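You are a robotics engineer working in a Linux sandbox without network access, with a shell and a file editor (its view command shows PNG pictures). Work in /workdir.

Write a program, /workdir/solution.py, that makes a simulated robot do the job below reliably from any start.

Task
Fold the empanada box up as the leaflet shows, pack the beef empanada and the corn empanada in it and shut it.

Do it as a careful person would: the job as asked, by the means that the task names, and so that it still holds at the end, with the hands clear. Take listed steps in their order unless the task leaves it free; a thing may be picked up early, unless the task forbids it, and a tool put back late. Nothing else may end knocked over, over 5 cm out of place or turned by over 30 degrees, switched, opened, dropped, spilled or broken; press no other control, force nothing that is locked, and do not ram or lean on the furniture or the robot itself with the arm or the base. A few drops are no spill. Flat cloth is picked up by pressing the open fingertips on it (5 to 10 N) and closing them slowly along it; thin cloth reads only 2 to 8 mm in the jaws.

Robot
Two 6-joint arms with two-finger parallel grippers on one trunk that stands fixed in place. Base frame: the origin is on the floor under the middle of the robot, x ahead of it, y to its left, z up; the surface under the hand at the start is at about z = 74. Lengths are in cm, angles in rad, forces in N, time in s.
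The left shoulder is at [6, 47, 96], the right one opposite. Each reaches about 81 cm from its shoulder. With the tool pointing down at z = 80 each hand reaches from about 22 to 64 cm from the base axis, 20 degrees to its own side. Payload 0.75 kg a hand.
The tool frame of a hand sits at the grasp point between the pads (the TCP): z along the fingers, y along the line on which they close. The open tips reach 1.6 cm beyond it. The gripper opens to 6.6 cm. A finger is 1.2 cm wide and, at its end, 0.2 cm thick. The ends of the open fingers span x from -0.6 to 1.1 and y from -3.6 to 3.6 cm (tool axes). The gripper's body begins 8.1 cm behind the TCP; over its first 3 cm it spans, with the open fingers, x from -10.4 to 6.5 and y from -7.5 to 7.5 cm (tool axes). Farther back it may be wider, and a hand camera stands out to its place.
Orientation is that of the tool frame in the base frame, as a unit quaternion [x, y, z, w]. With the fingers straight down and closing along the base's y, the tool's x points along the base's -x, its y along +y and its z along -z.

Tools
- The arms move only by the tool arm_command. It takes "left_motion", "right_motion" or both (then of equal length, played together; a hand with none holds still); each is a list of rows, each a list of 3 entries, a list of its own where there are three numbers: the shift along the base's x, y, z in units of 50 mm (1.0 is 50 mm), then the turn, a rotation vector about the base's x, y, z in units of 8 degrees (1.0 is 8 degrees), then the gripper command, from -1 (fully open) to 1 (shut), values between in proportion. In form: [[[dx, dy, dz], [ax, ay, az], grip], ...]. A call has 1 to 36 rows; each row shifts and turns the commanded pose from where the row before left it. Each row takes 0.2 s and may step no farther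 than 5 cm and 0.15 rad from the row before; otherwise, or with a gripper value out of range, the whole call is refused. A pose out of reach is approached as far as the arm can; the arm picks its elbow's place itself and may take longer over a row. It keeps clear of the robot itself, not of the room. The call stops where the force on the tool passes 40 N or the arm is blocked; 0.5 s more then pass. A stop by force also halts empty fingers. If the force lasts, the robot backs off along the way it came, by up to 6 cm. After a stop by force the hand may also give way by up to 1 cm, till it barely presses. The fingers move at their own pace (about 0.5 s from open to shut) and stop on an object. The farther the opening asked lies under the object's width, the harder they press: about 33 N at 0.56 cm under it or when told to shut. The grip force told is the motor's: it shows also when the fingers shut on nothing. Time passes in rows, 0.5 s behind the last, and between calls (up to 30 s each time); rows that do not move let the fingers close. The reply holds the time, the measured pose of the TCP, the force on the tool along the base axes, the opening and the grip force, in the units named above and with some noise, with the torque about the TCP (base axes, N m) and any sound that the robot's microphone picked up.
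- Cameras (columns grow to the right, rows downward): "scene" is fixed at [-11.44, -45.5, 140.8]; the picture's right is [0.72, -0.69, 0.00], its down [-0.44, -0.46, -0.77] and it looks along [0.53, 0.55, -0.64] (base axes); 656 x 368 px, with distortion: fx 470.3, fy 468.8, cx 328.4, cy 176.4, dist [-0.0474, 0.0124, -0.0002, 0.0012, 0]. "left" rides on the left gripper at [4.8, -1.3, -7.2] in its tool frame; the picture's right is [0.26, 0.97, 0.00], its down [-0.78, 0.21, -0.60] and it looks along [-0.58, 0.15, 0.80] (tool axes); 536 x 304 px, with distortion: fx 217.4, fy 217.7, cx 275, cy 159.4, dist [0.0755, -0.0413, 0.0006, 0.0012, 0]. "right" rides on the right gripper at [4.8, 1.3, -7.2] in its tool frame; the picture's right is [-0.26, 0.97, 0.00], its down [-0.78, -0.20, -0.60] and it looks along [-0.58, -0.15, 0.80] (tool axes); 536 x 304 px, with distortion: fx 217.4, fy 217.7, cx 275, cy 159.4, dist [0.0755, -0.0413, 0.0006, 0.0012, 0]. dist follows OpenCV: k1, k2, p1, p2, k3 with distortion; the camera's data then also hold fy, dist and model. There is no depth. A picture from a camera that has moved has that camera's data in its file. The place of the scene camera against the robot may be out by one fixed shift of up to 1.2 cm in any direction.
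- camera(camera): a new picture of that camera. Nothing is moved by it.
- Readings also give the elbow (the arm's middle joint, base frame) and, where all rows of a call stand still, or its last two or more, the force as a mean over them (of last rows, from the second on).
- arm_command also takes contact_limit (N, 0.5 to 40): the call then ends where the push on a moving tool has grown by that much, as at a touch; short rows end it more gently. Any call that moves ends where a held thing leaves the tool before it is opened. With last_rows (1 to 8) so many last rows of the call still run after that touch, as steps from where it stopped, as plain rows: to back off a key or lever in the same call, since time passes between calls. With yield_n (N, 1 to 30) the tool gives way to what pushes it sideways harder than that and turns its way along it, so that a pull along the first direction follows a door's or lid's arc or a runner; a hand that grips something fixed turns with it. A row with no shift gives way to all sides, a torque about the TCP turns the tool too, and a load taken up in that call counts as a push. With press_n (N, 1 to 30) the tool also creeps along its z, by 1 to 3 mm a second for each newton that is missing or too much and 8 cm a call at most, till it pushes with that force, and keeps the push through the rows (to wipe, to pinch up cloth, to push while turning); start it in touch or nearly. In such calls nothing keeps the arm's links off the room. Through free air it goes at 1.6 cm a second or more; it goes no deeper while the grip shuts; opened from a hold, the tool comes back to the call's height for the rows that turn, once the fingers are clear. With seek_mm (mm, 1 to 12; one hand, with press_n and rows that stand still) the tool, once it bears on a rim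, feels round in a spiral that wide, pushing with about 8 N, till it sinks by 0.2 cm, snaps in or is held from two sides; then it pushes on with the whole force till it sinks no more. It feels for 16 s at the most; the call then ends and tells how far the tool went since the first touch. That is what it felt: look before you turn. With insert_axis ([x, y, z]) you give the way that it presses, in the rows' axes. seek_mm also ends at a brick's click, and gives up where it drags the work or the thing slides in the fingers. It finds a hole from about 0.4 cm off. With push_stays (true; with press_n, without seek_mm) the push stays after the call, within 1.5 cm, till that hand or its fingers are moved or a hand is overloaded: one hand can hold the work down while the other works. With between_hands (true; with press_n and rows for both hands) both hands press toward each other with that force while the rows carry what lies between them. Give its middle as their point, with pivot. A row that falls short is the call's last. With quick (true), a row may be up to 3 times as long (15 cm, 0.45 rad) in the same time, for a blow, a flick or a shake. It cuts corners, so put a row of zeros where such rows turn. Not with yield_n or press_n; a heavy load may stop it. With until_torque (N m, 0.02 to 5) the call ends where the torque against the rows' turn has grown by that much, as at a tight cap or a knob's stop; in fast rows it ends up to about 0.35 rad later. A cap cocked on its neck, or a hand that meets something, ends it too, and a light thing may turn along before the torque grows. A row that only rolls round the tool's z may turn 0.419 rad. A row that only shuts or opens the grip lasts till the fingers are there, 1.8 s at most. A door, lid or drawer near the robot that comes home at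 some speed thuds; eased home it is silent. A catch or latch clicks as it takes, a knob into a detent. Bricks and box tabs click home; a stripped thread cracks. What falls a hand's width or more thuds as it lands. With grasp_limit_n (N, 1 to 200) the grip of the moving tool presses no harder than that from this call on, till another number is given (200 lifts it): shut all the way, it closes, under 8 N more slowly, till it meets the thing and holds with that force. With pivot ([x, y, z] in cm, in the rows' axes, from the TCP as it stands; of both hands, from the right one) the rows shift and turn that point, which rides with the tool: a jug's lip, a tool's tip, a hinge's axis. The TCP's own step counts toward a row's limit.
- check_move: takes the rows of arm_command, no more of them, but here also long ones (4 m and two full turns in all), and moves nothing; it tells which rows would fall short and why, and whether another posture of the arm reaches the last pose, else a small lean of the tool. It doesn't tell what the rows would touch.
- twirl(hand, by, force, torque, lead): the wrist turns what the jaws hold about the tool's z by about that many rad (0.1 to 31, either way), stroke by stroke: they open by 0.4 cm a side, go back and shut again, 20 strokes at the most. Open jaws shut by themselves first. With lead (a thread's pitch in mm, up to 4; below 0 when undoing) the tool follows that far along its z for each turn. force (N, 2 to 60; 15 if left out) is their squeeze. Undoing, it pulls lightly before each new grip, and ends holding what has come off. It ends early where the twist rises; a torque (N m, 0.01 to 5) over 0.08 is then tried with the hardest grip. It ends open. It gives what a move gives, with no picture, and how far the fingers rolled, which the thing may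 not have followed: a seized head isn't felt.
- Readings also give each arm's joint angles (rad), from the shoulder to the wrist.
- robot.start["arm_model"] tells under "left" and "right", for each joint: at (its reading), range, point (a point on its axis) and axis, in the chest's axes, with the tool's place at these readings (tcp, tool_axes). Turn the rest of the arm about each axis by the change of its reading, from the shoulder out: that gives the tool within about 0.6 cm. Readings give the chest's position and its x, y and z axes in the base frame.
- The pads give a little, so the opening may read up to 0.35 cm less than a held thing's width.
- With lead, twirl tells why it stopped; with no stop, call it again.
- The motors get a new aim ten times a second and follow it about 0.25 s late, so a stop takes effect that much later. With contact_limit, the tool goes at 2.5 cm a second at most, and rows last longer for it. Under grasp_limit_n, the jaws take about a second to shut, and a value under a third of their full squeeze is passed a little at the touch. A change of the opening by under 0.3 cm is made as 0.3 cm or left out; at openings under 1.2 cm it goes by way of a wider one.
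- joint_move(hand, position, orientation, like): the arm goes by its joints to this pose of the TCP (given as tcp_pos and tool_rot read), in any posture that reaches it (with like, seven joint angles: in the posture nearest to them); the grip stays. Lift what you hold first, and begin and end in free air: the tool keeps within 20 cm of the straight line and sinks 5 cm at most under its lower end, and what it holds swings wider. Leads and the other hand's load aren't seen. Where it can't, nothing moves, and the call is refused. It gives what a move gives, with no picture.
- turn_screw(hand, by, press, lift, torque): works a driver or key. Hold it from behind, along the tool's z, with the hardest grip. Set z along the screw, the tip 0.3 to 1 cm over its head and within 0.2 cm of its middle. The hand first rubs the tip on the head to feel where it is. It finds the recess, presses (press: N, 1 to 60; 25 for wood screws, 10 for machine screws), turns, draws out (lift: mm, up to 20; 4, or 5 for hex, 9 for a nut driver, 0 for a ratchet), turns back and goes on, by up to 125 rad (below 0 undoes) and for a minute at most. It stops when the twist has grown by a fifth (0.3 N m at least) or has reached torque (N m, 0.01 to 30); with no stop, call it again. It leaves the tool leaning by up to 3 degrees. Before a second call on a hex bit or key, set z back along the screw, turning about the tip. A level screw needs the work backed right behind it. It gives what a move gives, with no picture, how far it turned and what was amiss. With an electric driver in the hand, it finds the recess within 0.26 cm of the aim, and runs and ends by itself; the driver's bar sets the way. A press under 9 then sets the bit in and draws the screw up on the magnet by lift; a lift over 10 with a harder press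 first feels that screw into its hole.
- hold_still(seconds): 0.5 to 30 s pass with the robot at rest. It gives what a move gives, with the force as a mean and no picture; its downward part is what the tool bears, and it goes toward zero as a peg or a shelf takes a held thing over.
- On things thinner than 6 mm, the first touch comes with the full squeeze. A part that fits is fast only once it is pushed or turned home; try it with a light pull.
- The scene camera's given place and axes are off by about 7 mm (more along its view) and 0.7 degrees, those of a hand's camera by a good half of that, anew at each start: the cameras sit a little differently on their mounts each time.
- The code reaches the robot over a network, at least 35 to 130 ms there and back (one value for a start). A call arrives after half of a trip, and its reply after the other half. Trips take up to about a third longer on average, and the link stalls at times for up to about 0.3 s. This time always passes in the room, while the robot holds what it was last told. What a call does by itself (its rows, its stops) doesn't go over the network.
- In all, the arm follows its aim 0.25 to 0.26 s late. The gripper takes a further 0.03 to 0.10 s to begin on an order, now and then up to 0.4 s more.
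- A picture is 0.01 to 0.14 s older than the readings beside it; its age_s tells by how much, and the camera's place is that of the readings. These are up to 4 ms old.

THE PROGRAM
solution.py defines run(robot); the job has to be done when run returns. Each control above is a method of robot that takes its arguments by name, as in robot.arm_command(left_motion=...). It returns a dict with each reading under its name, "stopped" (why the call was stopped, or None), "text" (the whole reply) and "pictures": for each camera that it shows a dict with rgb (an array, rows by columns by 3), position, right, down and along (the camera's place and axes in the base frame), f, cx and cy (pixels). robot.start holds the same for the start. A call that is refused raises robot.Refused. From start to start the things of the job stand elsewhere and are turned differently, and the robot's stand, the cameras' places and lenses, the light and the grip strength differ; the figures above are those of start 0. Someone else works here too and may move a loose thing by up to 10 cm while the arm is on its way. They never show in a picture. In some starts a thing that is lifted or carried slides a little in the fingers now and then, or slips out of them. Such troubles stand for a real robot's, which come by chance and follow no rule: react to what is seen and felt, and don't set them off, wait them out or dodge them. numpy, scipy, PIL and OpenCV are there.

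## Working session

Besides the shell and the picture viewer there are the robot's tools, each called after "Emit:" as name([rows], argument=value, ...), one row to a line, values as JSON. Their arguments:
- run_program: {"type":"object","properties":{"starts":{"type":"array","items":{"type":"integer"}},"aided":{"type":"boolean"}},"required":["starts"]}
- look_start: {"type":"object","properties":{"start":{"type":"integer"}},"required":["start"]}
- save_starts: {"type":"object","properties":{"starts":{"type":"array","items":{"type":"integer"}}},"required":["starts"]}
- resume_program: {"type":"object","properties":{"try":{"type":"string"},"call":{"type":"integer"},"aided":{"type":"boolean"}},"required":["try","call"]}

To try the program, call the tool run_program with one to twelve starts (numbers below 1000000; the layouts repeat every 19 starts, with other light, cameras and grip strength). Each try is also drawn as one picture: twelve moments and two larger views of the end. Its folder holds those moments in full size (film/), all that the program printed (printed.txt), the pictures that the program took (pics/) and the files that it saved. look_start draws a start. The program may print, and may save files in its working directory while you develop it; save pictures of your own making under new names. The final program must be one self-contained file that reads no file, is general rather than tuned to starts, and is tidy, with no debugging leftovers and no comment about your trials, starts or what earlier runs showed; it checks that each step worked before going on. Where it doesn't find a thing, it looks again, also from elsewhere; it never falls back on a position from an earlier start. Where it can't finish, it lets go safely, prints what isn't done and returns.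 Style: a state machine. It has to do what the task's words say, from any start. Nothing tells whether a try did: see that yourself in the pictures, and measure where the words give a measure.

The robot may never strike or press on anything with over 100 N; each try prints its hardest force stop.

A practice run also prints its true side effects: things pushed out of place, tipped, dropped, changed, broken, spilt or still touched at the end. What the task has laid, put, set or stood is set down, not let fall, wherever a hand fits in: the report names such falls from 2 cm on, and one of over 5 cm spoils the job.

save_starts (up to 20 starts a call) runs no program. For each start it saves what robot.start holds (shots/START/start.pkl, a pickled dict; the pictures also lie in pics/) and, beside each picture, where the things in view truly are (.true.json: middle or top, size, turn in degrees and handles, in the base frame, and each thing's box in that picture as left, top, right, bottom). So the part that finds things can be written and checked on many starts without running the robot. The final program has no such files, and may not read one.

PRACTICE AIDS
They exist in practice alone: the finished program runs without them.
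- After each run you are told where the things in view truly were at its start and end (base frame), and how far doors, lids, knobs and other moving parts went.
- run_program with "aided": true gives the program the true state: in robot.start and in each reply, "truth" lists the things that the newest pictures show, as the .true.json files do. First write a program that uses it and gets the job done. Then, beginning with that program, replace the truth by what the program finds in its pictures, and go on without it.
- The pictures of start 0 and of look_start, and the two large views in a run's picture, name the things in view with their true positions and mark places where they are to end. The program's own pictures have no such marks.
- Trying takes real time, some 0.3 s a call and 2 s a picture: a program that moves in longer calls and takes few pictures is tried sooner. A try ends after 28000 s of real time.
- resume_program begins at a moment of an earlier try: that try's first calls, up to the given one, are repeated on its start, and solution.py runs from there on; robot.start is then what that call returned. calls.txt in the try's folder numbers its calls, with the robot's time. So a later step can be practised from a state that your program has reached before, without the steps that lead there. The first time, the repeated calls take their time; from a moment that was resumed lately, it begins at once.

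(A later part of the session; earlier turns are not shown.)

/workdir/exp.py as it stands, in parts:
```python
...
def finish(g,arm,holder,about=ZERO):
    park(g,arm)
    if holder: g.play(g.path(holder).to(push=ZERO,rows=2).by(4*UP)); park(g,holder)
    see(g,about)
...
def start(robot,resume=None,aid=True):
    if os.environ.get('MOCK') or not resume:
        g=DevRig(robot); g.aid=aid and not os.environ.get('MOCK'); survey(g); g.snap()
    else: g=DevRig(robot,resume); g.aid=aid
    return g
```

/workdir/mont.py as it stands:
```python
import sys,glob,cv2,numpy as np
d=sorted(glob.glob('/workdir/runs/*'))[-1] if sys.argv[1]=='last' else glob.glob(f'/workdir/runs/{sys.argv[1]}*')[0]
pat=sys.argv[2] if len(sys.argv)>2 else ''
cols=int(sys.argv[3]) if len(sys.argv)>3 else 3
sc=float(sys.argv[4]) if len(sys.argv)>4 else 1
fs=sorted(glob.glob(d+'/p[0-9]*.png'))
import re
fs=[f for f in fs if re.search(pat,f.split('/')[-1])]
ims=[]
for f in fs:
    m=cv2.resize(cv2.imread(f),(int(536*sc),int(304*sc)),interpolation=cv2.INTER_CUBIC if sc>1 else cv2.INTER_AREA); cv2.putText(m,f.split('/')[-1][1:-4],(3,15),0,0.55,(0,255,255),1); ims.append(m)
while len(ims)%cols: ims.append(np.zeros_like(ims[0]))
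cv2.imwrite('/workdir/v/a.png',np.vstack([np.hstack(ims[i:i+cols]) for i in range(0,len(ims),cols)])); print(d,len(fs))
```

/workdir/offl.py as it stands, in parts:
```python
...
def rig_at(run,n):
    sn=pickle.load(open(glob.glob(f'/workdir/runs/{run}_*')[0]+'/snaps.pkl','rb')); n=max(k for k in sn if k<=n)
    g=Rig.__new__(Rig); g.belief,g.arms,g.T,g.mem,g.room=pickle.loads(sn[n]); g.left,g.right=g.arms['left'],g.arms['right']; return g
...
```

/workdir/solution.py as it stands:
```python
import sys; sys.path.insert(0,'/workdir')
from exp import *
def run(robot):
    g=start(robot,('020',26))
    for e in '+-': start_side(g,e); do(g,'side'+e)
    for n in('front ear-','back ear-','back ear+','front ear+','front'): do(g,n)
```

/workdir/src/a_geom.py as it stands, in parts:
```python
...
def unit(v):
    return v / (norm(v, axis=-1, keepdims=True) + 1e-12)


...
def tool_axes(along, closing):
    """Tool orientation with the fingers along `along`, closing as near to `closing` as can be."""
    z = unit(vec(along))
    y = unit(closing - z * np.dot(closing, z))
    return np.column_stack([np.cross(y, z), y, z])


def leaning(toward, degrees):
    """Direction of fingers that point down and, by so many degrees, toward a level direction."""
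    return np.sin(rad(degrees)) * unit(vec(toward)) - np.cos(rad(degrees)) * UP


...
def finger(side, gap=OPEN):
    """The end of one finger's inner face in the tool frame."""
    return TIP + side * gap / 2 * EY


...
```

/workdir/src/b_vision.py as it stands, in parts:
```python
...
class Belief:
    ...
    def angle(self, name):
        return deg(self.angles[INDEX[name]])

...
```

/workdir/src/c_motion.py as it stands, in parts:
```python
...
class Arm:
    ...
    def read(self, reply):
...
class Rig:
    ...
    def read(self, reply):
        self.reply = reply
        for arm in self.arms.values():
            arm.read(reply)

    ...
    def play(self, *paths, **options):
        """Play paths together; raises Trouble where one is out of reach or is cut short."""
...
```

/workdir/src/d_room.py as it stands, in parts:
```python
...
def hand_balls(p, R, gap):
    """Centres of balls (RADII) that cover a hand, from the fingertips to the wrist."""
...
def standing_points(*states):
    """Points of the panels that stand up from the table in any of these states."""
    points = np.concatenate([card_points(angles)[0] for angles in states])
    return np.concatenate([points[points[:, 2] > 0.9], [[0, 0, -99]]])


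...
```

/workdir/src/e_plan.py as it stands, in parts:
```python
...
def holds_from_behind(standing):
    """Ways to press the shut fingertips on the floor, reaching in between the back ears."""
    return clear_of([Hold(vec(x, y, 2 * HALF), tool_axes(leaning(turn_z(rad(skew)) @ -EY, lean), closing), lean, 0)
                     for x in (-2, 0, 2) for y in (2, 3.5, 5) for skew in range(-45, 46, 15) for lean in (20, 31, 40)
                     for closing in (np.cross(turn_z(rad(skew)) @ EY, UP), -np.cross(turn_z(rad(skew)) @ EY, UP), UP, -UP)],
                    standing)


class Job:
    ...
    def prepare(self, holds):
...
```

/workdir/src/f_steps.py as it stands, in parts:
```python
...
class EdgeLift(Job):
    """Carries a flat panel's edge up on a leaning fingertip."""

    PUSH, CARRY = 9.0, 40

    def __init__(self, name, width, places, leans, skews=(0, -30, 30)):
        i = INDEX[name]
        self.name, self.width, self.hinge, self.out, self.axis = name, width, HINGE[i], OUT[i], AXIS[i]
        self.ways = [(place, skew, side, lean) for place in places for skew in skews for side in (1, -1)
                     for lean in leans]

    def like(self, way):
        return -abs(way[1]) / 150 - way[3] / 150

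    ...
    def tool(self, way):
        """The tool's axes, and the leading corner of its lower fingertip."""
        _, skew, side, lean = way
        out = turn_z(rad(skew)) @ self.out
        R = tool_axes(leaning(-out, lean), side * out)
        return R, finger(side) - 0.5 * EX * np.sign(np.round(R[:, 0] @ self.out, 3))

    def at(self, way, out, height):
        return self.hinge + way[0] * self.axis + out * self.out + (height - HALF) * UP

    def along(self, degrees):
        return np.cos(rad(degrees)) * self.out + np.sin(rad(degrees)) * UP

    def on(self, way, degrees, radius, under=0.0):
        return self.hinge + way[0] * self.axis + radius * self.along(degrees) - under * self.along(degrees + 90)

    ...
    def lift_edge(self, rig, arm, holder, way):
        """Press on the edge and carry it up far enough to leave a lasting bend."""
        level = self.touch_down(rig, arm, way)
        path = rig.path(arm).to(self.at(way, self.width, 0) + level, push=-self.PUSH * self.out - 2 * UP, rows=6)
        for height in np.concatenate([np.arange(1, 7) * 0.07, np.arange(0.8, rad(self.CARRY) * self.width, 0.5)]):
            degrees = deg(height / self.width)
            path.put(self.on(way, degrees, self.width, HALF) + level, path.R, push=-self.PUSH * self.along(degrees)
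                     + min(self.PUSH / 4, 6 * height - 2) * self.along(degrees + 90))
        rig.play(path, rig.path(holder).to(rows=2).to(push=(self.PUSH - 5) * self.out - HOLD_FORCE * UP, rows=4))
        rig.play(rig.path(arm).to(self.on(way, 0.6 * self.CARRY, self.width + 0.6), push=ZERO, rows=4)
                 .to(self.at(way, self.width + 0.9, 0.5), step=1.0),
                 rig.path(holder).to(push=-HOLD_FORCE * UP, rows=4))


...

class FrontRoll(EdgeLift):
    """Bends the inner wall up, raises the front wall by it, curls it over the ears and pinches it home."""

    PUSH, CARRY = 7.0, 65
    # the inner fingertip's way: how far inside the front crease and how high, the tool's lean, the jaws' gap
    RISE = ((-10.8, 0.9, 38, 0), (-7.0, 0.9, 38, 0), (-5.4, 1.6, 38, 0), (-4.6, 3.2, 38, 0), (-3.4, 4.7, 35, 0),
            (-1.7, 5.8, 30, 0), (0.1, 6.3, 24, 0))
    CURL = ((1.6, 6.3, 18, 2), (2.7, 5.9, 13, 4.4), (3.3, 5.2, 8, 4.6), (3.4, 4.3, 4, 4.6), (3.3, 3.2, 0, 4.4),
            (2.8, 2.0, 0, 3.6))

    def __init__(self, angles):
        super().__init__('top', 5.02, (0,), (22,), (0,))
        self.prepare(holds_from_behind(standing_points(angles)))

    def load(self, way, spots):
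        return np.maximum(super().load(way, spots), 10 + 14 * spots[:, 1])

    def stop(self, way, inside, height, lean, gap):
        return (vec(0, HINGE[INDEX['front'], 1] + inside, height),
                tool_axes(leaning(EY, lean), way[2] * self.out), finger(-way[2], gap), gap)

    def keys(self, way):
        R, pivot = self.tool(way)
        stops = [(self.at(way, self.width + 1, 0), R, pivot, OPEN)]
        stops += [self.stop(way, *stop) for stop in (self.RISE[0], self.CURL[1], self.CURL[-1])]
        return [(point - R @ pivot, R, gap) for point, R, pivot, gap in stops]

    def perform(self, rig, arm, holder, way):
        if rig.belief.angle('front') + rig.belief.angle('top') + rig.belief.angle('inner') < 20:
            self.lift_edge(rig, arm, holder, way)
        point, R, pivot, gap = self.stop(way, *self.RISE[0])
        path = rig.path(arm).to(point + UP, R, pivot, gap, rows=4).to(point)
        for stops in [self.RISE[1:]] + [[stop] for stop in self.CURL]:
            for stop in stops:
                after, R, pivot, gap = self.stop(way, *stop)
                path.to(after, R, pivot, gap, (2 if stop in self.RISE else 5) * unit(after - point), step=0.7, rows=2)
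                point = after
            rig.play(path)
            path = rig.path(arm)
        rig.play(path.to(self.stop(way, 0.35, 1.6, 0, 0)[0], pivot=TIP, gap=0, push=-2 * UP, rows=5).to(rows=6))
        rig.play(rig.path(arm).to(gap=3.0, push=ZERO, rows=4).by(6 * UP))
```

```bash
cd /workdir; cat src/g_look.py src/h_move.py; cat mock.py; cat offl.py; cat ll
```

```text
# ---------------------------------------------------------------- finding things

def pose_grid(centre, spans, steps):
    axes = [c + step * np.arange(-int(span / step), int(span / step) + 1) for c, span, step in zip(centre, spans, steps)]
    return np.stack(np.meshgrid(*axes, indexing='ij'), -1)


def placed(poses, points):
    """Points of a thing's own frame in the base frame, for each of its poses (x, y, yaw) on the table."""
    c, s = np.cos(poses[..., 2:]), np.sin(poses[..., 2:])
    x, y, z = points.T
    return np.stack([poses[..., :1] + c * x - s * y, poses[..., 1:2] + s * x + c * y, TABLE + z + 0 * c], -1)


def ring(half, count=9):
    """Points along the four sides of a rectangle."""
    shares = np.linspace(-1, 1, count)
    return vec([[x * half[0], y * half[1], 0] for s in (1, -1) for k in shares for x, y in ((s, k), (k, s))])


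def locate(belief, views, inside, outside, material, centre, spans):
    """The pose at which the points `inside` show a thing's material and those `outside` the table, and a score."""
    def scores(poses, blur):
        total = 0
        for view in views:
            own = getattr(view, material)
            for points, image in ((inside, own - view.table), (outside, view.table - own)):
                pixels, depth = view.project(placed(poses, points), *belief.camera(view))
                values = view.sample(cv2.GaussianBlur(image, (0, 0), blur), pixels)
                total = total + (np.nan_to_num(values) * (depth > 3)).mean(1) / 2
        return total

    steps = vec(2, 2, 0.1)
    for blur in (4, 2, 1):
        poses = pose_grid(centre, spans, steps).reshape(-1, 3)
        found = np.concatenate([scores(part, blur) for part in np.array_split(poses, 1 + len(poses) // 8000)])
        centre, spans, steps = poses[found.argmax()], 1.4 * steps, steps / 3
    return centre, found.max()


def locate_box(belief, view, centre, spans):
    frames, eye = panel_frames(belief.angles), belief.camera(view)[1]
    inside = card_points(belief.angles)[0][len(EDGE_POINT[::2]):][::3]
    rim = (apply(frames[0][EDGE_PANEL], EDGE_POINT) + frames[1][EDGE_PANEL])[::3] * [1, 1, 0]
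    outside = np.concatenate([rim + 1.6 * way for way in (EX, -EX, EY, -EY)])
    origin, axes = on_table(centre)
    for above in (outside + 40 * UP, np.tile((eye - origin) @ axes, (len(outside), 1))):
        covered = [first_panel(frames, a, (p - a)[None])[0][0] >= 0 for a, p in zip(above, outside)]
        outside = outside[~np.array(covered)]
    return locate(belief, [view], inside, outside[::len(outside) // 70 + 1], 'pale', centre, spans)


def locate_board(belief, views, centre=(42, -18, 0), spans=(22, 30, 1.6)):
    inside = np.concatenate([ring(BOARD_HALF - 0.8, 6), ring(BOARD_HALF - 3.5, 3)]) + 0.8 * UP
    return locate(belief, views, inside, ring(BOARD_HALF + 1.5, 7), 'wood', centre, spans)


def locate_leaflet(belief, views, centre=(62, 15, 0), spans=(18, 36, 0.8)):
    up = unit(vec(LEAFLET_DEEP, 0, LEAFLET_HIGH))
    foot = np.outer(np.linspace(-1, 1, 13), EY) * (LEAFLET_HALF - 1)
    ends = vec([s * (LEAFLET_HALF - 1) * EY + k * up for s in (1, -1) for k in (2, 4, 6, 9)])
    inside = np.concatenate([foot + 1.0 * up, ends, foot[::3] + 12 * up, foot[::3] + 24 * up])
    return locate(belief, views, inside, np.concatenate([foot - 1.2 * EX, ends * [1, 1.12, 1]]), 'pale', centre, spans)


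def locate_table(belief, views):
    """The convex outline of the table top, as far as it shows."""
    cells = pose_grid((45, 15), (35, 75), (1, 1))
    points = np.concatenate([cells, np.full(cells.shape[:2] + (1,), TABLE)], -1)
    green = np.zeros(cells.shape[:2], np.uint8)
    for view in views:
        pixels, depth = view.project(points, *belief.camera(view))
        shown = (np.nan_to_num(view.sample(view.table, pixels)) > 0.7) & (depth > 3)
        green |= cv2.morphologyEx(shown.astype(np.uint8), cv2.MORPH_OPEN, np.ones((3, 3)))
    count, labels, stats, _ = cv2.connectedComponentsWithStats(green)
    large = np.flatnonzero(stats[1:, cv2.CC_STAT_AREA] > 0.2 * stats[1:, cv2.CC_STAT_AREA].max(initial=0)) + 1
    if len(large) == 0:
        return None
    return cv2.convexHull(cells[np.isin(labels, large)].astype(np.float32))[:, 0].astype(float)


def match_box(belief, view, guess=None):
    """Fit the box model to a view, from the believed pose or from a guess; absorbs a good fit and tells so."""
    R, t, jacobian, before = belief.prediction(view)
    start = None
    if guess is not None:
        (axes, eye), (origin, turned) = belief.camera(view), on_table(guess)
        start = np.concatenate([(eye - origin) @ turned - t, rotvec(turned.T @ axes @ R.T), np.zeros(COUNT)])
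    fit = fit_box(view, R, t, belief.angles, before, start)
    if fit is None:
        return False
    change, after, view.marks = fit
    matched, shown = view.marks.matched.sum(), (~view.marks.hidden).sum()
    good = matched >= max(20, 0.6 * shown) and change @ np.linalg.solve(before, change) < 60
    if good:
        belief.absorb(jacobian, before, change, after)
    return good


# ---------------------------------------------------------------- looking

CAMERA_PLACE, CAMERA_AIM = vec(4.8, 0, -7.2), unit(vec(-0.68, 0, 0.73))
PARKED = {'left': vec(27, 42, 100), 'right': vec(27, -38, 100)}


def park(rig, arm):
    rig.travel(arm, PARKED[arm.hand], tool_axes(-UP, turn_z(SIGN[arm.hand] * 0.4) @ EY))


def viewpoints(rig, arm, target, distances=(27, 34)):
    """Reachable tool poses from which a hand's camera sees a point well, with their joint angles."""
    poses = []
    for heading in rad(np.arange(0, 360, 20)):
        toward = turn_z(heading) @ EX
        for lean in (-30, -15, 0, 15):
            R = tool_axes(leaning(toward, lean), np.cross(UP, toward))
            poses += [(target - R @ (CAMERA_PLACE + distance * CAMERA_AIM), R) for distance in distances]
    p, R = (vec([pose[k] for pose in poses]) for k in (0, 1))
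    q = rig.belief.joints(arm.hand, p, R, sag=False)
    clear = (rig.room.clearance(hand_balls(p, R, OPEN)) - RADII).min(1)
    good = (joint_margin(q) > 0.1) & (clear > 4) & (np.abs(q[:, 3]) < 1.3) & (q[:, 4] > 0.5) & (p[:, 2] > TABLE + 11)
    return p[good], R[good], q[good]


def look_with(rig, arm):
    view = rig.view(arm.hand)
    if not arm.mounted and arm.opening > OPEN - 0.1:
        arm.mounted = rig.belief.calibrate_mount(view)
    return view


def find_box(rig, views, centre, spans):
    """Search the views for the box round a pose; tells whether the model then fitted one of them."""
    belief, guesses = rig.belief, []
    halves = [vec(0, 0, 0), vec(0, 0, np.pi)] if spans[2] > 1.5 else [ZERO]
    for view in views:
        guesses += [(*locate_box(belief, view, centre + half, spans), view) for half in halves]
    for pose, _, view in sorted(guesses, key=lambda guess: -guess[1]):
        trial = copy.deepcopy(belief)
        trial.expect_box(*pose, 3, 0.12)
        if match_box(trial, view) and view.marks.matched.sum() > 45:
            belief.take_over(trial)
            return True
    return False


def calibrate(rig, arm, count):
    """Look at the box in several different postures, which tells the arm's errors; returns the views."""
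    origin, axes = on_table(rig.belief.pose)
    middle = origin + 6 * axes[:, 1]
    nearer = middle + 9 * axes[:, 1] * np.sign((shoulder(arm.hand) - middle) @ axes[:, 1])
    p, R, q = (np.concatenate(part) for part in zip(viewpoints(rig, arm, middle), viewpoints(rig, arm, nearer)))
    views, tried = [], [arm.q]
    while len(views) < count and len(tried) <= count + 3 and len(q):
        k = cdist(q * [1, 1, 1, 1.5, 1.5, 0.6], vec(tried) * [1, 1, 1, 1.5, 1.5, 0.6]).min(1).argmax()
        tried.append(q[k])
        try:
            rig.travel(arm, p[k], R[k])
        except Trouble:
            continue
        view = look_with(rig, arm)
        if match_box(rig.belief, view) or match_box(
                rig.belief, view, locate_box(rig.belief, view, rig.belief.pose, (7, 7, 0.25))[0]):
            views.append(view)
    park(rig, arm)
    return views


def map_room(rig, views):
    board, board_score = locate_board(rig.belief, views)
    leaflet, leaflet_score = locate_leaflet(rig.belief, views)
    rig.room.board = board if board_score > 0.5 else None
    rig.room.leaflet = leaflet if leaflet_score > 0.5 else None
    rig.room.table = locate_table(rig.belief, views)


def survey(rig):
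    views = [rig.view(camera, picture) for camera, picture in rig.robot.start['pictures'].items()]
    for view in views:
        if view.camera in rig.arms:
            rig.arms[view.camera].mounted = rig.belief.calibrate_mount(view)
    for arm in rig.arms.values():
        rig.jump(arm, inverse(arm.hand, PARKED[arm.hand], tool_axes(-UP, turn_z(SIGN[arm.hand] * 0.4) @ EY)))
    views.append(rig.view('scene'))
    if not find_box(rig, [view for view in views if view.camera != 'right'], vec(40, 20, 0), (20, 28, np.pi / 2)):
        raise Trouble('the box was not found')
    for view in views:
        if not hasattr(view, 'marks'):
            match_box(rig.belief, view)
    map_room(rig, views)
    views += calibrate(rig, rig.left, 4) + calibrate(rig, rig.right, 4)
    map_room(rig, views)


class Moved(Trouble):
    """The box is not where it was."""


def check_box(rig, arm):
    """Refine the box's pose with a hand's camera just before that hand touches it."""
    before = rig.belief.pose
    rig.belief.loosen_box(0.4, 0.02)
    view = look_with(rig, arm)
    if not match_box(rig.belief, view) and (~view.marks.hidden).sum() > 30:
        raise Moved('the box is not where it was')
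    if norm((rig.belief.pose - before) * [1, 1, 15]) > 2.0:
        raise Moved('the box has shifted')


def observe(rig, about=ZERO):
    """Look at the box from above, round a point of its frame, and bring the belief up to date."""
    rig.belief.loosen_box(0.8, 0.04)
    origin, axes = on_table(rig.belief.pose)
    arm = rig.left
    p, R, q = viewpoints(rig, arm, origin + axes @ about, (27,))
    k = (norm(q - arm.q, axis=1) / 6 + R[:, 2] @ CAMERA_AIM).argmin()
    rig.travel(arm, p[k], R[k])
    view = look_with(rig, arm)
    if not match_box(rig.belief, view) and not find_box(rig, [view], rig.belief.pose, (14, 14, 0.7)):
        raise Trouble('the box was not found')


# ---------------------------------------------------------------- moving the box about

CENTROID = vec([[0, 6.4, 0]])
HOME = vec(39, 25, np.pi)
TRUNK_RADIUS, DRAG_FORCE = 17.0, 20.0


class Handle:
    """A way to take the box along: pressing on a flat panel, or gripping a standing side."""

    def __init__(self, hand, point, R, pivot, pressed, cost):
        self.hand, self.point, self.R, self.pivot, self.pressed, self.cost = hand, point, R, pivot, pressed, cost

    def usable(self, rig, poses):
        """At which box poses the arm reaches this handle and keeps clear of the room."""
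        p = placed(poses, (self.point - self.R @ self.pivot)[None])[:, 0]
        R = turn_z(poses[:, 2]) @ self.R
        good = joint_margin(rig.belief.joints(self.hand, p, R, sag=False)) > 0.07
        balls = hand_balls(p[good], R[good], OPEN if self.pressed else 3.0)
        good[good] = ((rig.room.clearance(balls) - RADII).min(1) > 1.2) & (rig.room.inside_table(p[good]) > 4)
        return good


def handles(angles):
    found = []
    for name in ('side+', 'side-'):
        if abs(deg(angles[INDEX[name]]) - 90) < 40:
            found += [Handle(hand, vec(HINGE[INDEX[name], 0], y, 1.8), tool_axes(leaning(EY, lean), side * EX), TIP,
                             False, abs(lean) / 3 + (hand == 'right') * 3)
                      for hand in SIGN for y in (3.5, -3.5) for lean in (0, 25, -25) for side in (1, -1)]
    if not found:
        holds = holds_on(lying_flat(angles, ('floor', 'back', 'lid', 'front', 'side+', 'side-')), standing_points(angles))
        found = [Handle('left', hold.spot, hold.R, hold.pivot, True, hold.lean / 3 + norm(hold.spot - CENTROID) / 2)
                 for hold in holds[::7] if 0 < hold.lean < 30]
    return found


class Chart:
    """A grid of box poses round the present one, and which of them are free."""

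    def __init__(self, rig, turning):
        self.rig, here = rig, rig.belief.pose
        poses = pose_grid(here, (30, 40, 3.7 * turning), (1.5, 2.0, rad(10)))
        poses = poses[np.abs(poses[:, 0, 0, 0] - 40) < 19][:, np.abs(poses[0, :, 0, 1] - 16) < 31]
        self.shape, self.poses = poses.shape[:3], poses.reshape(-1, 3)
        self.start = norm(self.poses - here, axis=1).argmin()
        card = card_points(rig.belief.angles)[0][:len(EDGE_POINT[::2]):3]
        points = placed(self.poses, card)
        self.room = np.min([rig.room.flat_clearance(points).min(1),
                            norm(points[..., :2], axis=-1).min(1) - TRUNK_RADIUS,
                            np.where(card[:, 2] > 3, points[..., 0] - PLATE_FRONT, 99).min(1),
                            rig.room.inside_table(placed(self.poses, CENTROID))[:, 0] - 4], 0)
        self.free = self.room > min(1.2, self.room[self.start] - 0.1)
        index = np.arange(len(self.poses)).reshape(self.shape)
        links = [(index[tuple(slice(max(0, -k), n - max(0, k)) for k, n in zip(step, self.shape))].ravel(),
                  index[tuple(slice(max(0, k), n - max(0, -k)) for k, n in zip(step, self.shape))].ravel())
                 for step in np.argwhere(np.ones((3, 3, 3)))[:13] - 1]
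        self.a, self.b = np.concatenate(links, 1)
        self.length = (norm((self.poses[self.a] - self.poses[self.b]) * [1, 1, 12], axis=1)
                       * (1 + 0.5 * np.clip(4 - self.room[self.a], 0, 4)))

    def costs(self, handle):
        """How far it is to each pose by this handle, and from which pose each is reached."""
        usable = self.free.copy()
        usable[usable] = handle.usable(self.rig, self.poses[usable])
        both = usable[self.a] & usable[self.b]
        graph = coo_matrix((self.length[both], (self.a[both], self.b[both])), (len(usable),) * 2)
        return dijkstra(graph, directed=False, indices=self.start, return_predecessors=True)


def plan_move(rig, suits, least):
    """A handle and a route to a pose that `suits` (a scoring function) better than `least`; None if there is none."""
    here = rig.belief.pose
    ways = [handle for handle in handles(rig.belief.angles) if handle.usable(rig, here[None])[0]]
    if not ways:
        return None
    ways = sorted(ways, key=lambda handle: handle.cost)[:14]
    chart = Chart(rig, not ways[0].pressed)
    costs, parents = (np.array(part) for part in zip(*(chart.costs(handle) for handle in ways)))
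    costs += vec([handle.cost for handle in ways])[:, None]
    away = chart.poses - HOME
    price = (costs.min(0) / 500 + norm(away[:, :2], axis=1) / 100 + np.abs(wrap(away[:, 2])) / 5
             + np.clip(3 - chart.room, 0, 3) / 10)
    best, value = None, -np.inf
    for k in np.argsort(price)[:min(2500, np.isfinite(price).sum())]:
        if 1 - price[k] <= value:
            break
        score = suits(chart.poses[k], max(least, value + price[k]))
        if score > least and score - price[k] > value:
            best, value = k, score - price[k]
    if best is None or best == chart.start:
        return None
    way, route = costs[:, best].argmin(), [best]
    while route[-1] != chart.start:
        route.append(parents[way, route[-1]])
    return ways[way], chart.poses[route[::-1]]


def move_box(rig, handle, route):
    arm, high = rig.arms[handle.hand], 3.5 if handle.pressed else 5.5
    rig.approach(arm, handle.point + high * UP, handle.R, handle.pivot, OPEN)
    check_box(rig, arm)
    if handle.pressed:
        rig.play(rig.path(arm).to(handle.point + 0.6 * UP).to(handle.point, push=-DRAG_FORCE * UP, rows=3))
    else:
        rig.play(rig.path(arm).to(handle.point + 4 * UP, gap=4.0).to(handle.point, step=1.2).to(gap=0, rows=3))
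        if not arm.holds_card():
            raise Trouble('the side is not in the fingers')
    route = route + np.linspace(1, 0, len(route))[:, None] * (rig.belief.pose - route[0])
    for _ in range(2):
        route[1:-1] = (route[:-2] + 2 * route[1:-1] + route[2:]) / 4
    path = Path(arm)
    for before, pose in zip(route, route[1:]):
        origin, axes = on_table(pose)
        push = handle.pressed * DRAG_FORCE * (0.22 * unit((pose - before) * [1, 1, 0]) - UP)
        path.to(origin + axes @ handle.point, axes @ handle.R, push=push, step=1.4)
    path.to(push=-0.7 * handle.pressed * DRAG_FORCE * UP, rows=3)
    rig.play(path)
    rig.belief.expect_box(*route[-1], 1.0, 0.05)
    path = rig.path(arm) if handle.pressed else rig.path(arm).to(gap=3.0, rows=3)
    rig.play(path.by(high * UP, push=ZERO, rows=3).to(gap=OPEN))
"kinematic stand-in for the robot with perfect seeing, to test planning: python3 mock.py START..."
import sys,os,runpy,copy,traceback; sys.path.insert(0,'/workdir')
from devtools import *
import devtools,vis0; os.environ['MOCK']='1'
class Mock:
    class Refused(Exception): pass
    def __init__(s,i):
        s.start=pickle.load(open(f'/workdir/shots/{i}/start.pkl','rb')); s.th={t['name']:t for t in vis0.startthings(i)}; s.room=pickle.load(open(f'/workdir/v/room{i}.pkl','rb'))
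        s.start['truth']=[]; s.r={k:v for k,v in s.start.items() if k!='pictures'}; s.r['text']=''
        s.c={h:(vec(s.r[h+'_tcp_pos']),Rotation.from_quat(s.r[h+'_tool_rot']).as_matrix()) for h in SIGN}; s.rows=0; s.calls=0; s.pics=0; s.lim=200
    def reply(s):
        s.calls+=1
        for h,(p,R) in s.c.items():
            s.r[h+'_tcp_pos']=p.tolist(); s.r[h+'_tool_rot']=Rotation.from_matrix(R).as_quat().tolist(); s.r[h+'_joint angles']=np.insert(inverse(h,p,R),2,0).tolist()
        return dict(s.r)
    def arm_command(s,**k):
        s.lim=k.get('grasp_limit_n',s.lim)
        for h in SIGN:
            rows=k.get(h+'_motion') or []; assert len(rows)<=36
            for d,w,g in rows:
                assert norm(d)<=1 and norm(w)*rad(8)<=0.15 and -1<=g<=1,(d,w,g)
                s.c[h]=(s.c[h][0]+5*vec(d),turn(vec(w)*rad(8))@s.c[h][1]); s.r[h+'_opening']=max(0.3 if s.lim>10 else 4.2,3.3*(1-g)); s.rows+=1
        return s.reply()
    def hold_still(s,seconds): return s.reply()
    def joint_move(s,hand,position,orientation,like): s.c[hand]=(vec(position),Rotation.from_quat(orientation).as_matrix()); return s.reply()
    def camera(s,camera): s.pics+=1; return dict(s.reply(),pictures={camera:None})
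def patch(m):
    def view(s,camera,picture=None):
        if picture is None: s.robot.camera(camera=camera)
        return types.SimpleNamespace(camera=camera,n=0)
    def find(rig,*a): rig.belief.expect_box(*m.room['box'],1,.1); return True
    def room(rig,*a): rig.room.board,rig.room.leaflet,rig.room.table=m.room['board'],m.room['leaflet'],m.room['table']
    DevRig.view=view; Rig.hide_hands=lambda *a:0; DevRig.snap=lambda s:0; devtools.hook=lambda g:0; S.match_box=lambda *a:True; S.find_box=find; S.map_room=room; Belief.calibrate_mount=lambda *a:True
    if os.path.exists('/workdir/mock_extra.py'): exec(open('/workdir/mock_extra.py').read(),globals(),dict(m=m))
if __name__=='__main__':
  for i in sys.argv[1:]:
    os.makedirs(f'/tmp/mock/{i}',exist_ok=True); os.chdir(f'/tmp/mock/{i}'); m=Mock(int(i)); patch(m); t=time.time()
    try: runpy.run_path(os.environ.get('SOL','/workdir/solution.py'))['run'](m); r='ok'
    except Trouble as e: r=f'TROUBLE {e} '+' '.join(f.name for f in traceback.extract_tb(e.__traceback__)[2:])
    L=open('log.txt').read().split('\n')
    print(i,r,f'{m.rows*0.2:.0f}s {m.calls}c {m.pics}p cpu{time.time()-t:.0f}',' '.join('M' if l[:4]=='MOVE' else re.search(r' (\d\.\d)\d (.)',l).expand(r'\2\1') for l in L if l[:4] in('MOVE','JOB ')),flush=True)
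from devtools import *
def rig_at(run,n):
    sn=pickle.load(open(glob.glob(f'/workdir/runs/{run}_*')[0]+'/snaps.pkl','rb')); n=max(k for k in sn if k<=n)
    g=Rig.__new__(Rig); g.belief,g.arms,g.T,g.mem,g.room=pickle.loads(sn[n]); g.left,g.right=g.arms['left'],g.arms['right']; return g
def fmap(g,job,yaws=(150,180,210),xs=range(28,52,3),ys=range(8,40,3)):
    print('x:',list(xs),' yaws',yaws)
    for y in ys:
        print(f'{y:3d}','   '.join(''.join((lambda s:'. ' if not s else s[1][0]+str(min(9,int(s[0]*10))))(job.stance(g,vec(x,y,rad(w)))) for x in xs) for w in yaws))
#!/bin/bash
d=$(ls -d /workdir/runs/${2:-}* | tail -1); echo $d; tail -n ${1:-200} $d/log.txt | cut -c1-230; tail -5 $d/printed.txt
```

```bash
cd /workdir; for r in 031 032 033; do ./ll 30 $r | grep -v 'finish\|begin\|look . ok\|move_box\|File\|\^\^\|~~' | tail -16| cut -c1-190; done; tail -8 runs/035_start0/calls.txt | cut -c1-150
```

```text
/workdir/runs/031_start0
206 run |l e[0.48,-0.01,-0.06] 0.4 F[1,-1,5] | 35.1,16.3,168 S+=81 S-=56 Ef+=90 Ef-=85 Eb+=85 Eb-=86
207 run |l e[0.52,0.09,0.01] 0.4 F[4,-11,6] |r e[0.26,0.34,0.02] 1.4 F[2,12,28] | 35.1,16.3,168 
208 d9 |l e[0.53,0.1,0.16] 0.7 F[-0,-12,-3] | 35.1,16.3,168 F=3.4 T=3.0 I=2.5
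209 d18 |l e[0.52,0.08,0.06] 0.7 F[1,-11,-2] | 35.1,16.3,168 F=4.1 T=6 I=6
210 d27 |l e[0.53,0.02,-0.02] 0.6 F[1,-11,-2] | 35.1,16.3,168 F=4.8 T=10 I=10
211 d37 |l e[0.51,-0.14,-0.04] 0.6 F[2,-10,-2] | 35.1,16.3,168 F=6 T=13 I=12
212 d46 |l e[0.54,-0.28,-0.05] 0.5 F[3,-11,1] | 35.1,16.3,168 F=7 T=18 I=14
213 d55 |l e[0.52,0.19,0] 0.8 F[1,-6,1] | 35.1,16.3,168 F=0.9 T=42 I=15
214 d64 |l e[0.54,0.37,0.05] 1.0 F[1,-5,1] | 35.1,16.3,168 F=0 T=54
215 d73 |l e[0.55,0.26,-0.05] 0.6 F[-0,-4,0] | 35.1,16.3,168 T=63 I=14
216 d82 |l e[0.53,0.08,-0.1] 0.7 F[0,-3,1] | 35.1,16.3,168 T=70 I=13
217 d87 |l e[0.53,-0.02,-0.07] 0.6 F[3,-3,2] | 35.1,16.3,168 T=74
218 run |l e[0.32,0.06,-0.01] 0.5 F[-4,1,-2] | 35.1,16.3,168 F=1.0 T=35 I=0
/workdir/runs/032_start0
219 perform |l e[0.32,0.02,0.16] 0.2 F[-4,-2,-4] | 35.1,16.4,168 F=14 T=65 I=7 S+=81 S-=56 Ef+=90 Ef-=85 Eb+=85 Eb-=86
220 perform |l e[0.45,0.55,0.12] 0.8 F[1,-1,-2] | 35.1,16.4,168 F=0 T=36 I=0
221 perform |l e[0.77,1.14,-0.08] 1.0 F[4,-2,1] o4.39/0 | 35.1,16.4,168 
222 perform |l e[0.64,-0.02,-0.39] 0.5 F[3,-2,2] o4.71/0 | 35.1,16.4,168 
223 perform |l e[0.58,-0.67,-0.42] 1.2 F[0,1,2] o3.59/0 | 35.1,16.4,168 
224 perform |l e[0.42,-0.09,-0.27] 0.4 F[-1,1,1] | 35.1,16.4,168 
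225 perform |l e[0.2,0.12,0.07] 0.3 F[-0,-1,-2] o2.99/0 | 35.1,16.4,168 
/workdir/runs/033_start0
219 perform |l e[0.34,0.4,0.32] 0.6 F[-3,-3,-2] | 35.1,16.4,168 F=2.1 T=51 I=4.3 S+=81 S-=56 Ef+=90 Ef-=85 Eb+=85 Eb-=86
220 perform |l e[0.45,0.25,0.24] 0.6 F[-4,-4,-2] | 35.1,16.4,168 F=6 T=62 I=7
221 perform |l e[0.43,-0.1,0.01] 0.4 F[-3,-3,-6] | 35.1,16.4,168 F=21 T=56 I=4.3
222 perform |l e[0.4,-0.16,0.07] 0.2 F[-3,-4,-2] | 35.1,16.4,168 F=38 T=57
223 perform |l e[0.24,0.1,0.11] 0.3 F[1,-2,-3] | 35.1,16.4,168 F=56 T=59 I=4.6
224 perform |l e[0.35,0.15,0.15] 0.4 F[-0,-3,-1] | 35.1,16.4,168 F=73 T=56 Ef-=92
225 perform |l e[0.45,1.09,0.23] 0.9 F[2,-3,3] o2.0/0 | 35.1,16.4,168 F=90 T=54 I=4.4 S-=58 Ef+=97 Ef-=116
226 perform |l e[0.53,1.26,0.33] 1.3 F[5,-2,5] o4.39/0 | 35.1,16.4,168 F=92 T=59 I=9 S+=82 S-=61 Ef+=104 Ef-=127
227 perform |l e[0.5,0.81,0.38] 0.8 F[7,-5,12] o4.68/0 | 35.1,16.4,168 I=19 S-=66 Ef+=105 Ef-=137
228 perform |l e[0.5,0.7,0.75] 1.0 F[8,-2,18] o4.71/0 | 35.1,16.4,168 T=57 I=30 S+=83 S-=73 Ef-=148
229 perform |l e[0.46,0.88,1.62] 1.3 F[19,-6,34] o4.37/0 | 35.1,16.4,168 T=56 I=35 S+=84 S-=79 Ef-=155
230 perform |l e[-0,0,0] 0.0 F[2,3,6] o4.89/1 | 35.1,16.4,168 F=91 T=60 I=31 S-=80 Ef-=154 stopped in row 2 (left hand): the force on the tool passed its limit at 53 N (the readings are from
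    try: super().play(*paths,**kw)
    raise Trouble(self.reply['stopped'] or 'a move fell short')
sol.Trouble: stopped in row 2 (left hand): the force on the tool passed its limit at 53 N (the readings are from after the stop); the commanded pose is now the measured one
194 681.2 s arm_command
195 682.8 s arm_command
196 685.9 s arm_command
197 685.9 s camera
198 687.8 s arm_command
199 692.8 s arm_command
200 695.0 s arm_command
201 696.9 s arm_command
```

```bash
cd /workdir; python3 - <<'E'
s=open('src/f_steps.py').read()
s=s.replace("""    PUSH, CARRY = 9.0, 40

    def __init__(self, name, width""","""    PUSH, CARRY, STRAIGHTEN = 9.0, 40, 0

    def __init__(self, name, width""")
s=s.replace("""        for height in np.concatenate([np.arange(1, 7) * 0.07, np.arange(0.8, rad(self.CARRY) * self.width, 0.5)]):
            degrees = deg(height / self.width)
            path.put(self.on(way, degrees, self.width, HALF) + level, path.R, push=-self.PUSH * self.along(degrees)
                     + min(self.PUSH / 4, 6 * height - 2) * self.along(degrees + 90))
""","""        for height in np.concatenate([np.arange(1, 7) * 0.07, np.arange(0.7, rad(self.CARRY) * self.width, 0.35)]):
            degrees = deg(height / self.width)
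            R = self.tool((*way[:3], way[3] - np.interp(degrees, (8, 30), (0, self.STRAIGHTEN))))[0]
            path.put(self.on(way, degrees, self.width, HALF) + level, R, push=-self.PUSH * self.along(degrees)
                     + min(self.PUSH / 4, 6 * height - 2) * self.along(degrees + 90))
""")
s=s.replace("""                 .to(self.at(way, self.width + 0.9, 0.5), step=1.0),
                 rig.path(holder).to(push=-HOLD_FORCE * UP, rows=4))
""","""                 .to(self.at(way, self.width + 0.9, 0.5), self.tool(way)[0], step=1.0),
                 rig.path(holder).to(push=-HOLD_FORCE * UP, rows=4))
        return level
""")
i=s.index('class FrontRoll')
s=s[:i]+'''class FrontRoll(EdgeLift):
    """Bends the inner wall up, raises the front wall by it, curls it over the ears and pinches it home."""

    PUSH, CARRY, STRAIGHTEN = 7.0, 70, 22
    # the inner fingertip's way: how far inside the front crease and how high, the tool's lean, the jaws' gap
    RISE = ((-10.8, 0.25, 36, 0), (-8.3, 0.4, 36, 0), (-6.8, 2.2, 36, 0), (-5.3, 4.7, 36, 0), (-3.2, 6.4, 34, 0),
            (-0.8, 7.2, 32, 0), (1.2, 7.2, 32, 0))
    CURL = ((2.7, 6.4, 32, 4.2), (3.4, 5.0, 25, 4.2), (3.3, 3.4, 15, 3.7), (2.5, 2.0, 7, 2.75))

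    def __init__(self, angles):
        super().__init__('top', 5.02, (0,), (22,), (0,))
        self.prepare(holds_from_behind(standing_points(angles)))

    def load(self, way, spots):
        return np.maximum(super().load(way, spots), 10 + 14 * spots[:, 1])

    def stop(self, way, inside, height, lean, gap):
        return (vec(0, HINGE[INDEX['front'], 1] + inside, height),
                tool_axes(leaning(EY, lean), way[2] * self.out), finger(-way[2], gap), gap)

    def keys(self, way):
        R, pivot = self.tool(way)
        stops = [(self.at(way, self.width + 1, 0), R, pivot, OPEN)]
        stops += [self.stop(way, *stop) for stop in (self.RISE[0], self.CURL[0], self.CURL[-1])]
        return [(point - R @ pivot, R, gap) for point, R, pivot, gap in stops]

    def perform(self, rig, arm, holder, way):
        level = self.lift_edge(rig, arm, holder, way)
        point, R, pivot, gap = self.stop(way, *self.RISE[0])
        path = rig.path(arm).to(point + vec(0, -0.8, 2.5), R, TIP).to(pivot=pivot, gap=gap, rows=3).to(point + level, rows=2)
        for stops in [[stop] for stop in self.RISE[1:] + self.CURL]:
            for stop in stops:
                after, R, pivot, gap = self.stop(way, *stop)
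                path.to(after + level, R, pivot, gap, 3 * unit(after - point), step=0.7, rows=2)
                point = after
            rig.play(path)
            path = rig.path(arm)
        rig.play(path.to(self.stop(way, 0.35, 1.4, 0, 0)[0] + level, pivot=TIP, gap=0, push=-2 * UP, rows=5).to(rows=6))
        rig.play(rig.path(arm).to(gap=3.0, push=ZERO, rows=4).by(6 * UP))
'''
open('src/f_steps.py','w').write(s)
E
cat > solution.py <<'E'
import sys; sys.path.insert(0,'/workdir')
from exp import *
def run(robot):
    g=start(robot,('035',197))
    job=FrontRoll(g.belief.angles); _,hand,way,h=g.mem['s']; arm,holder=g.arms[hand],g.arms[OTHER[hand]]
    job.perform(g,arm,holder,way)
    finish(g,arm,holder)
E
```

```text
(no output)
```

Emit:
resume_program(try="035_start0", call=197, aided=true)

```text
start 0: the program crashed; ended at 712 s after 13 calls; force stops 0; side effects: ebox is still touched; ebox inner is still touched; picture: runs/036_start0/film.png
truly, at the start (base frame, cm): empanada box middle [41.8, 21.8, 74.1], turned 164.0 degrees; beef empanada middle [34.4, -21.6, 76.1], turned 32.0 degrees; empanada box inside top [41.7, 21.7, 74.3], turned 164.0 degrees; corn empanada middle [38.7, -30.7, 76.1], turned 17.0 degrees; serving board middle [36.5, -26.1, 74.4], turned 25.0 degrees; empanada box lid flap middle [34.0, -5.3, 74.1], turned to 0.0 degrees (shut 90.0, open 0.0); empanada box left lid wing middle [45.4, 0.4, 74.1], turned to 0.0 degrees (shut 90.0, open 0.0); empanada box lid middle [36.5, 3.3, 74.1], turned to 0.0 degrees (shut 90.0, open 0.0); empanada box right back ear middle [29.1, 15.2, 74.1], turned to 0.0 degrees (shut 90.0, open 0.0); empanada box back wall middle [39.1, 12.3, 74.1], turned to -0.0 degrees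 (shut 90.0, open 0.0); empanada box right lid wing middle [27.3, 5.6, 74.1], turned to 0.0 degrees (shut 90.0, open 0.0); empanada box right side middle [31.8, 24.7, 74.1], turned to 0.0 degrees (shut 90.0, open 0.0); empanada box left back ear middle [49.1, 9.5, 74.1], turned to 0.0 degrees (shut 90.0, open 0.0); empanada box left side middle [51.8, 19.0, 74.1], turned to 0.0 degrees (shut 90.0, open 0.0); empanada box front wall middle [44.5, 31.4, 74.1], turned to -0.0 degrees (shut 90.0, open 0.0); empanada box right front ear middle [34.6, 34.5, 74.1], turned to -0.0 degrees (shut 90.0, open 0.0)
truly, at the end (base frame, cm): empanada box middle [30.6, 17.6, 74.1], turned -179.0 degrees; empanada box inside top [30.6, 17.4, 74.3], turned -179.0 degrees; corn empanada middle [38.7, -30.7, 76.1], turned 17.0 degrees; empanada box wall top middle [30.4, 25.1, 78.6], turned to 97.4 degrees (shut 90.0, open 0.0); empanada box inner wall middle [30.5, 23.4, 76.8], turned to 48.7 degrees (shut 90.0, open 0.0); empanada box front wall middle [30.4, 25.3, 76.4], turned to 88.3 degrees (shut 90.0, open 0.0); empanada box left front ear middle [35.7, 25.1, 76.4], turned to 89.5 degrees (shut 90.0, open 0.0); empanada box back wall middle [30.8, 7.7, 74.2], turned to 0.0 degrees (shut 90.0, open 0.0); empanada box right front ear middle [25.2, 24.9, 76.4], turned to 89.5 degrees (shut 90.0, open 0.0); empanada box right back ear middle [24.8, 8.9, 76.4], turned to 60.9 degrees (shut 90.0, open 0.0); empanada box left back ear middle [36.5, 9.6, 76.4], turned to 72.0 degrees (shut 90.0, open 0.0); empanada box right side middle [22.4, 17.5, 76.4], turned to 90.1 degrees (shut 90.0, open 0.0); empanada box left side middle [38.7, 17.8, 76.4], turned to 90.1 degrees (shut 90.0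, open 0.0); empanada box lid middle [31.0, -1.7, 74.2], turned to -0.0 degrees (shut 90.0, open 0.0); empanada box right lid wing middle [21.6, -2.2, 74.2], turned to 0.1 degrees (shut 90.0, open 0.0); empanada box left lid wing middle [40.4, -1.8, 74.2], turned to 0.2 degrees (shut 90.0, open 0.0)
truly, parts that move: empanada box lid flap turns from 90 (shut) to 0 (open) degrees: 0 at the start, 0 to 0.7 on the way, 0.7 at the end; empanada box left lid wing turns from 90 (shut) to 0 (open) degrees: 0 at the start, 0 to 0.2 on the way, 0.2 at the end; empanada box lid turns from 90 (shut) to 0 (open) degrees: 0 at the start, -0.1 to 2 on the way, -0 at the end; empanada box right back ear turns from 90 (shut) to 0 (open) degrees: 0 at the start, -11.2 to 122.6 on the way, 60.9 at the end; empanada box back wall turns from 90 (shut) to 0 (open) degrees: -0 at the start, -2.1 to 1.2 on the way, 0 at the end; empanada box right lid wing turns from 90 (shut) to 0 (open) degrees: 0 at the start, 0 to 0.1 on the way, 0.1 at the end; empanada box right side turns from 90 (shut) to 0 (open) degrees: 0 at the start, 0 to 140.5 on the way, 90.1 at the end; empanada box left back ear turns from 90 (shut) to 0 (open) degrees: 0 at the start, -3.6 to 121.7 on the way, 72 at the end
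Traceback (most recent call last):
  File "solution.py", line 6, in run
    job.perform(g,arm,holder,way)
    ~~~~~~~~~~~^^^^^^^^^^^^^^^^^^
  File "/workdir/src/f_steps.py", line 260, in perform
    rig.play(path)
    ~~~~~~~~^^^^^^
  File "/workdir/devtools.py", line 56, in play
    if err: raise err
            ^^^^^^^^^
  File "/workdir/devtools.py", line 47, in play
    try: super().play(*paths,**kw)
         ~~~~~~~~~~~~^^^^^^^^^^^^^
  File "/workdir/src/c_motion.py", line 173, in play
    raise Trouble(self.reply['stopped'] or 'a move fell short')
sol.Trouble: stopped in row 2 (left hand): the held thing left the tool; the commanded pose is now the measured one
```

```bash
cd /workdir; ./ll 300 | cut -c1-220
```

```text
/workdir/runs/036_start0
198 touch_down |l e[0.28,-0.2,-0.03] 0.4 F[3,-2,9] | 30.4,17.9,-177 z0.1 t1 F=-0.9 B=1.2 S+=92 S-=82 Ef+=72 Ef-=72 Eb+=68 Eb-=72
199 lift_edge |l e[0.01,0.21,-0] 0.8 F[0,-5,-1] |r e[-0.39,0.36,-0.03] 0.8 F[2,8,25] | 30.5,17.7,-178 F=8 T=48 I=14 B=0 S+=84 Eb+=61
200 lift_edge |l e[0.04,-0.07,0.08] 0.6 F[-0,1,2] |r e[-0.39,0.35,-0.01] 0.5 F[-0,3,24] | 30.5,17.7,-178 F=0 T=21 I=0.5
201 perform |l e[-0.26,-0.52,0.31] 0.6 F[4,-15,2] | 30.6,17.6,-179 T=20
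202 perform |l e[-0.03,-0.26,0.36] 0.9 F[-2,-7,1] | 30.6,17.6,-179 T=44 I=10
203 perform |l e[0.06,0.09,0.11] 0.8 F[1,-3,-5] | 30.6,17.6,-179 F=19 T=47
204 perform |l e[0.09,0.06,0.23] 0.8 F[1,-4,-4] | 30.6,17.6,-179 F=43 T=42 I=8 S+=79 S-=79 Ef+=75 Ef-=75
205 perform |l e[0.13,0.15,0.27] 0.8 F[0,-4,-3] | 30.6,17.6,-179 F=63 S+=76 S-=75 Ef+=81 Ef-=81
206 perform |l e[0.1,0.17,0.3] 0.6 F[2,-3,2] | 30.6,17.6,-179 F=80 T=40 I=7 Ef+=86 Ef-=86
207 perform |l e[0.2,0.41,0.44] 0.7 F[0,0,6] o4.29/1 | 30.6,17.6,-179 F=82 T=56 I=12 S+=78 S-=77 Ef+=93 Ef-=94
208 perform |l e[0.26,0.3,0.25] 0.6 F[4,-2,5] o4.29/2 | 30.6,17.6,-179 F=87 T=74 I=13 S+=85 S-=85 Ef+=99 Ef-=101
209 perform |l e[0.14,0.04,0.18] 0.4 F[3,-2,7] o3.72/1 | 30.6,17.6,-179 F=88 T=98 I=17 S+=90 S-=90 Ef+=90 Ef-=90
210 perform |l e[-0,0,-0] 0.0 F[0,1,2] o2.76/1 | 30.6,17.6,-179 T=97 I=49 stopped in row 2 (left hand): the held thing left the tool; the commanded pose is now the measured one TROUBLE stopped in row 2 (left hand): the h
    try: super().play(*paths,**kw)
         ~~~~~~~~~~~~^^^^^^^^^^^^^
  File "/workdir/src/c_motion.py", line 173, in play
    raise Trouble(self.reply['stopped'] or 'a move fell short')
sol.Trouble: stopped in row 2 (left hand): the held thing left the tool; the commanded pose is now the measured one
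```

```bash
cd /workdir; python3 - <<'E'
from offl import *
g=rig_at('035',197); s=g.mem['s']; h=s[3]
print(h.spot,h.R.round(2),h.gap,h.pivot,{n:round(g.belief.angle(n)) for n in NAMES})
b=hand_balls(h.key[0],h.R,0); st=standing_points(g.belief.angles); d,i=cKDTree(st).query(b); print((d-RADII).round(1)); print(b[:8].round(1)); print(st[i[:8]].round(1))
E
python3 mont.py 036 'p' 2 1; ls runs/036_start0/film
```

```text
[2.  3.5 0.3] [[ 0.   -1.    0.  ]
 [-0.77  0.   -0.64]
 [ 0.64  0.   -0.77]] 0 [-0.15  0.    1.78] {'floor': 0, 'front': -1, 'top': 0, 'inner': 0, 'back': 1, 'lid': 0, 'flap': 1, 'side+': 92, 'front ear+': 72, 'back ear+': 68, 'wing+': 0, 'side-': 83, 'front ear-': 74, 'back ear-': 72, 'wing-': 0}
[ 4.9  4.8  3.3  3.   2.3  1.1  2.7  1.3  3.2  3.3  3.4  6.7  6.5  5.5
  6.8 11.8]
[[1.8 3.8 1.5]
 [2.2 3.8 1.5]
 [1.5 5.1 3. ]
 [2.5 5.1 3. ]
 [1.1 6.7 4.9]
 [2.9 6.7 4.9]
 [0.7 8.5 6.9]
 [3.3 8.5 6.9]]
[[3.4 9.3 1.7]
 [4.5 8.8 2.1]
 [3.3 9.3 2.9]
 [4.2 8.9 3.8]
 [3.3 9.3 2.9]
 [4.2 8.9 3.8]
 [4.2 8.9 3.8]
 [5.3 8.4 4.4]]
00_83s.png
01_102s.png
02_125s.png
03_152s.png
04_184s.png
05_230s.png
06_278s.png
07_335s.png
08_426s.png
09_516s.png
10_609s.png
11_712s.pngTraceback (most recent call last):
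  File "/workdir/mont.py", line 13, in <module>
    cv2.imwrite('/workdir/v/a.png',np.vstack([np.hstack(ims[i:i+cols]) for i in range(0,len(ims),cols)])); print(d,len(fs))
                                   ~~~~~~~~~^^^^^^^^^^^^^^^^^^^^^^^^^^^^^^^^^^^^^^^^^^^^^^^^^^^^^^^^^^^^
    return _nx.concatenate(arrs, 0, dtype=dtype, casting=casting)
           ~~~~~~~~~~~~~~~^^^^^^^^^^^^^^^^^^^^^^^^^^^^^^^^^^^^^^^
ValueError: need at least one array to concatenate
```

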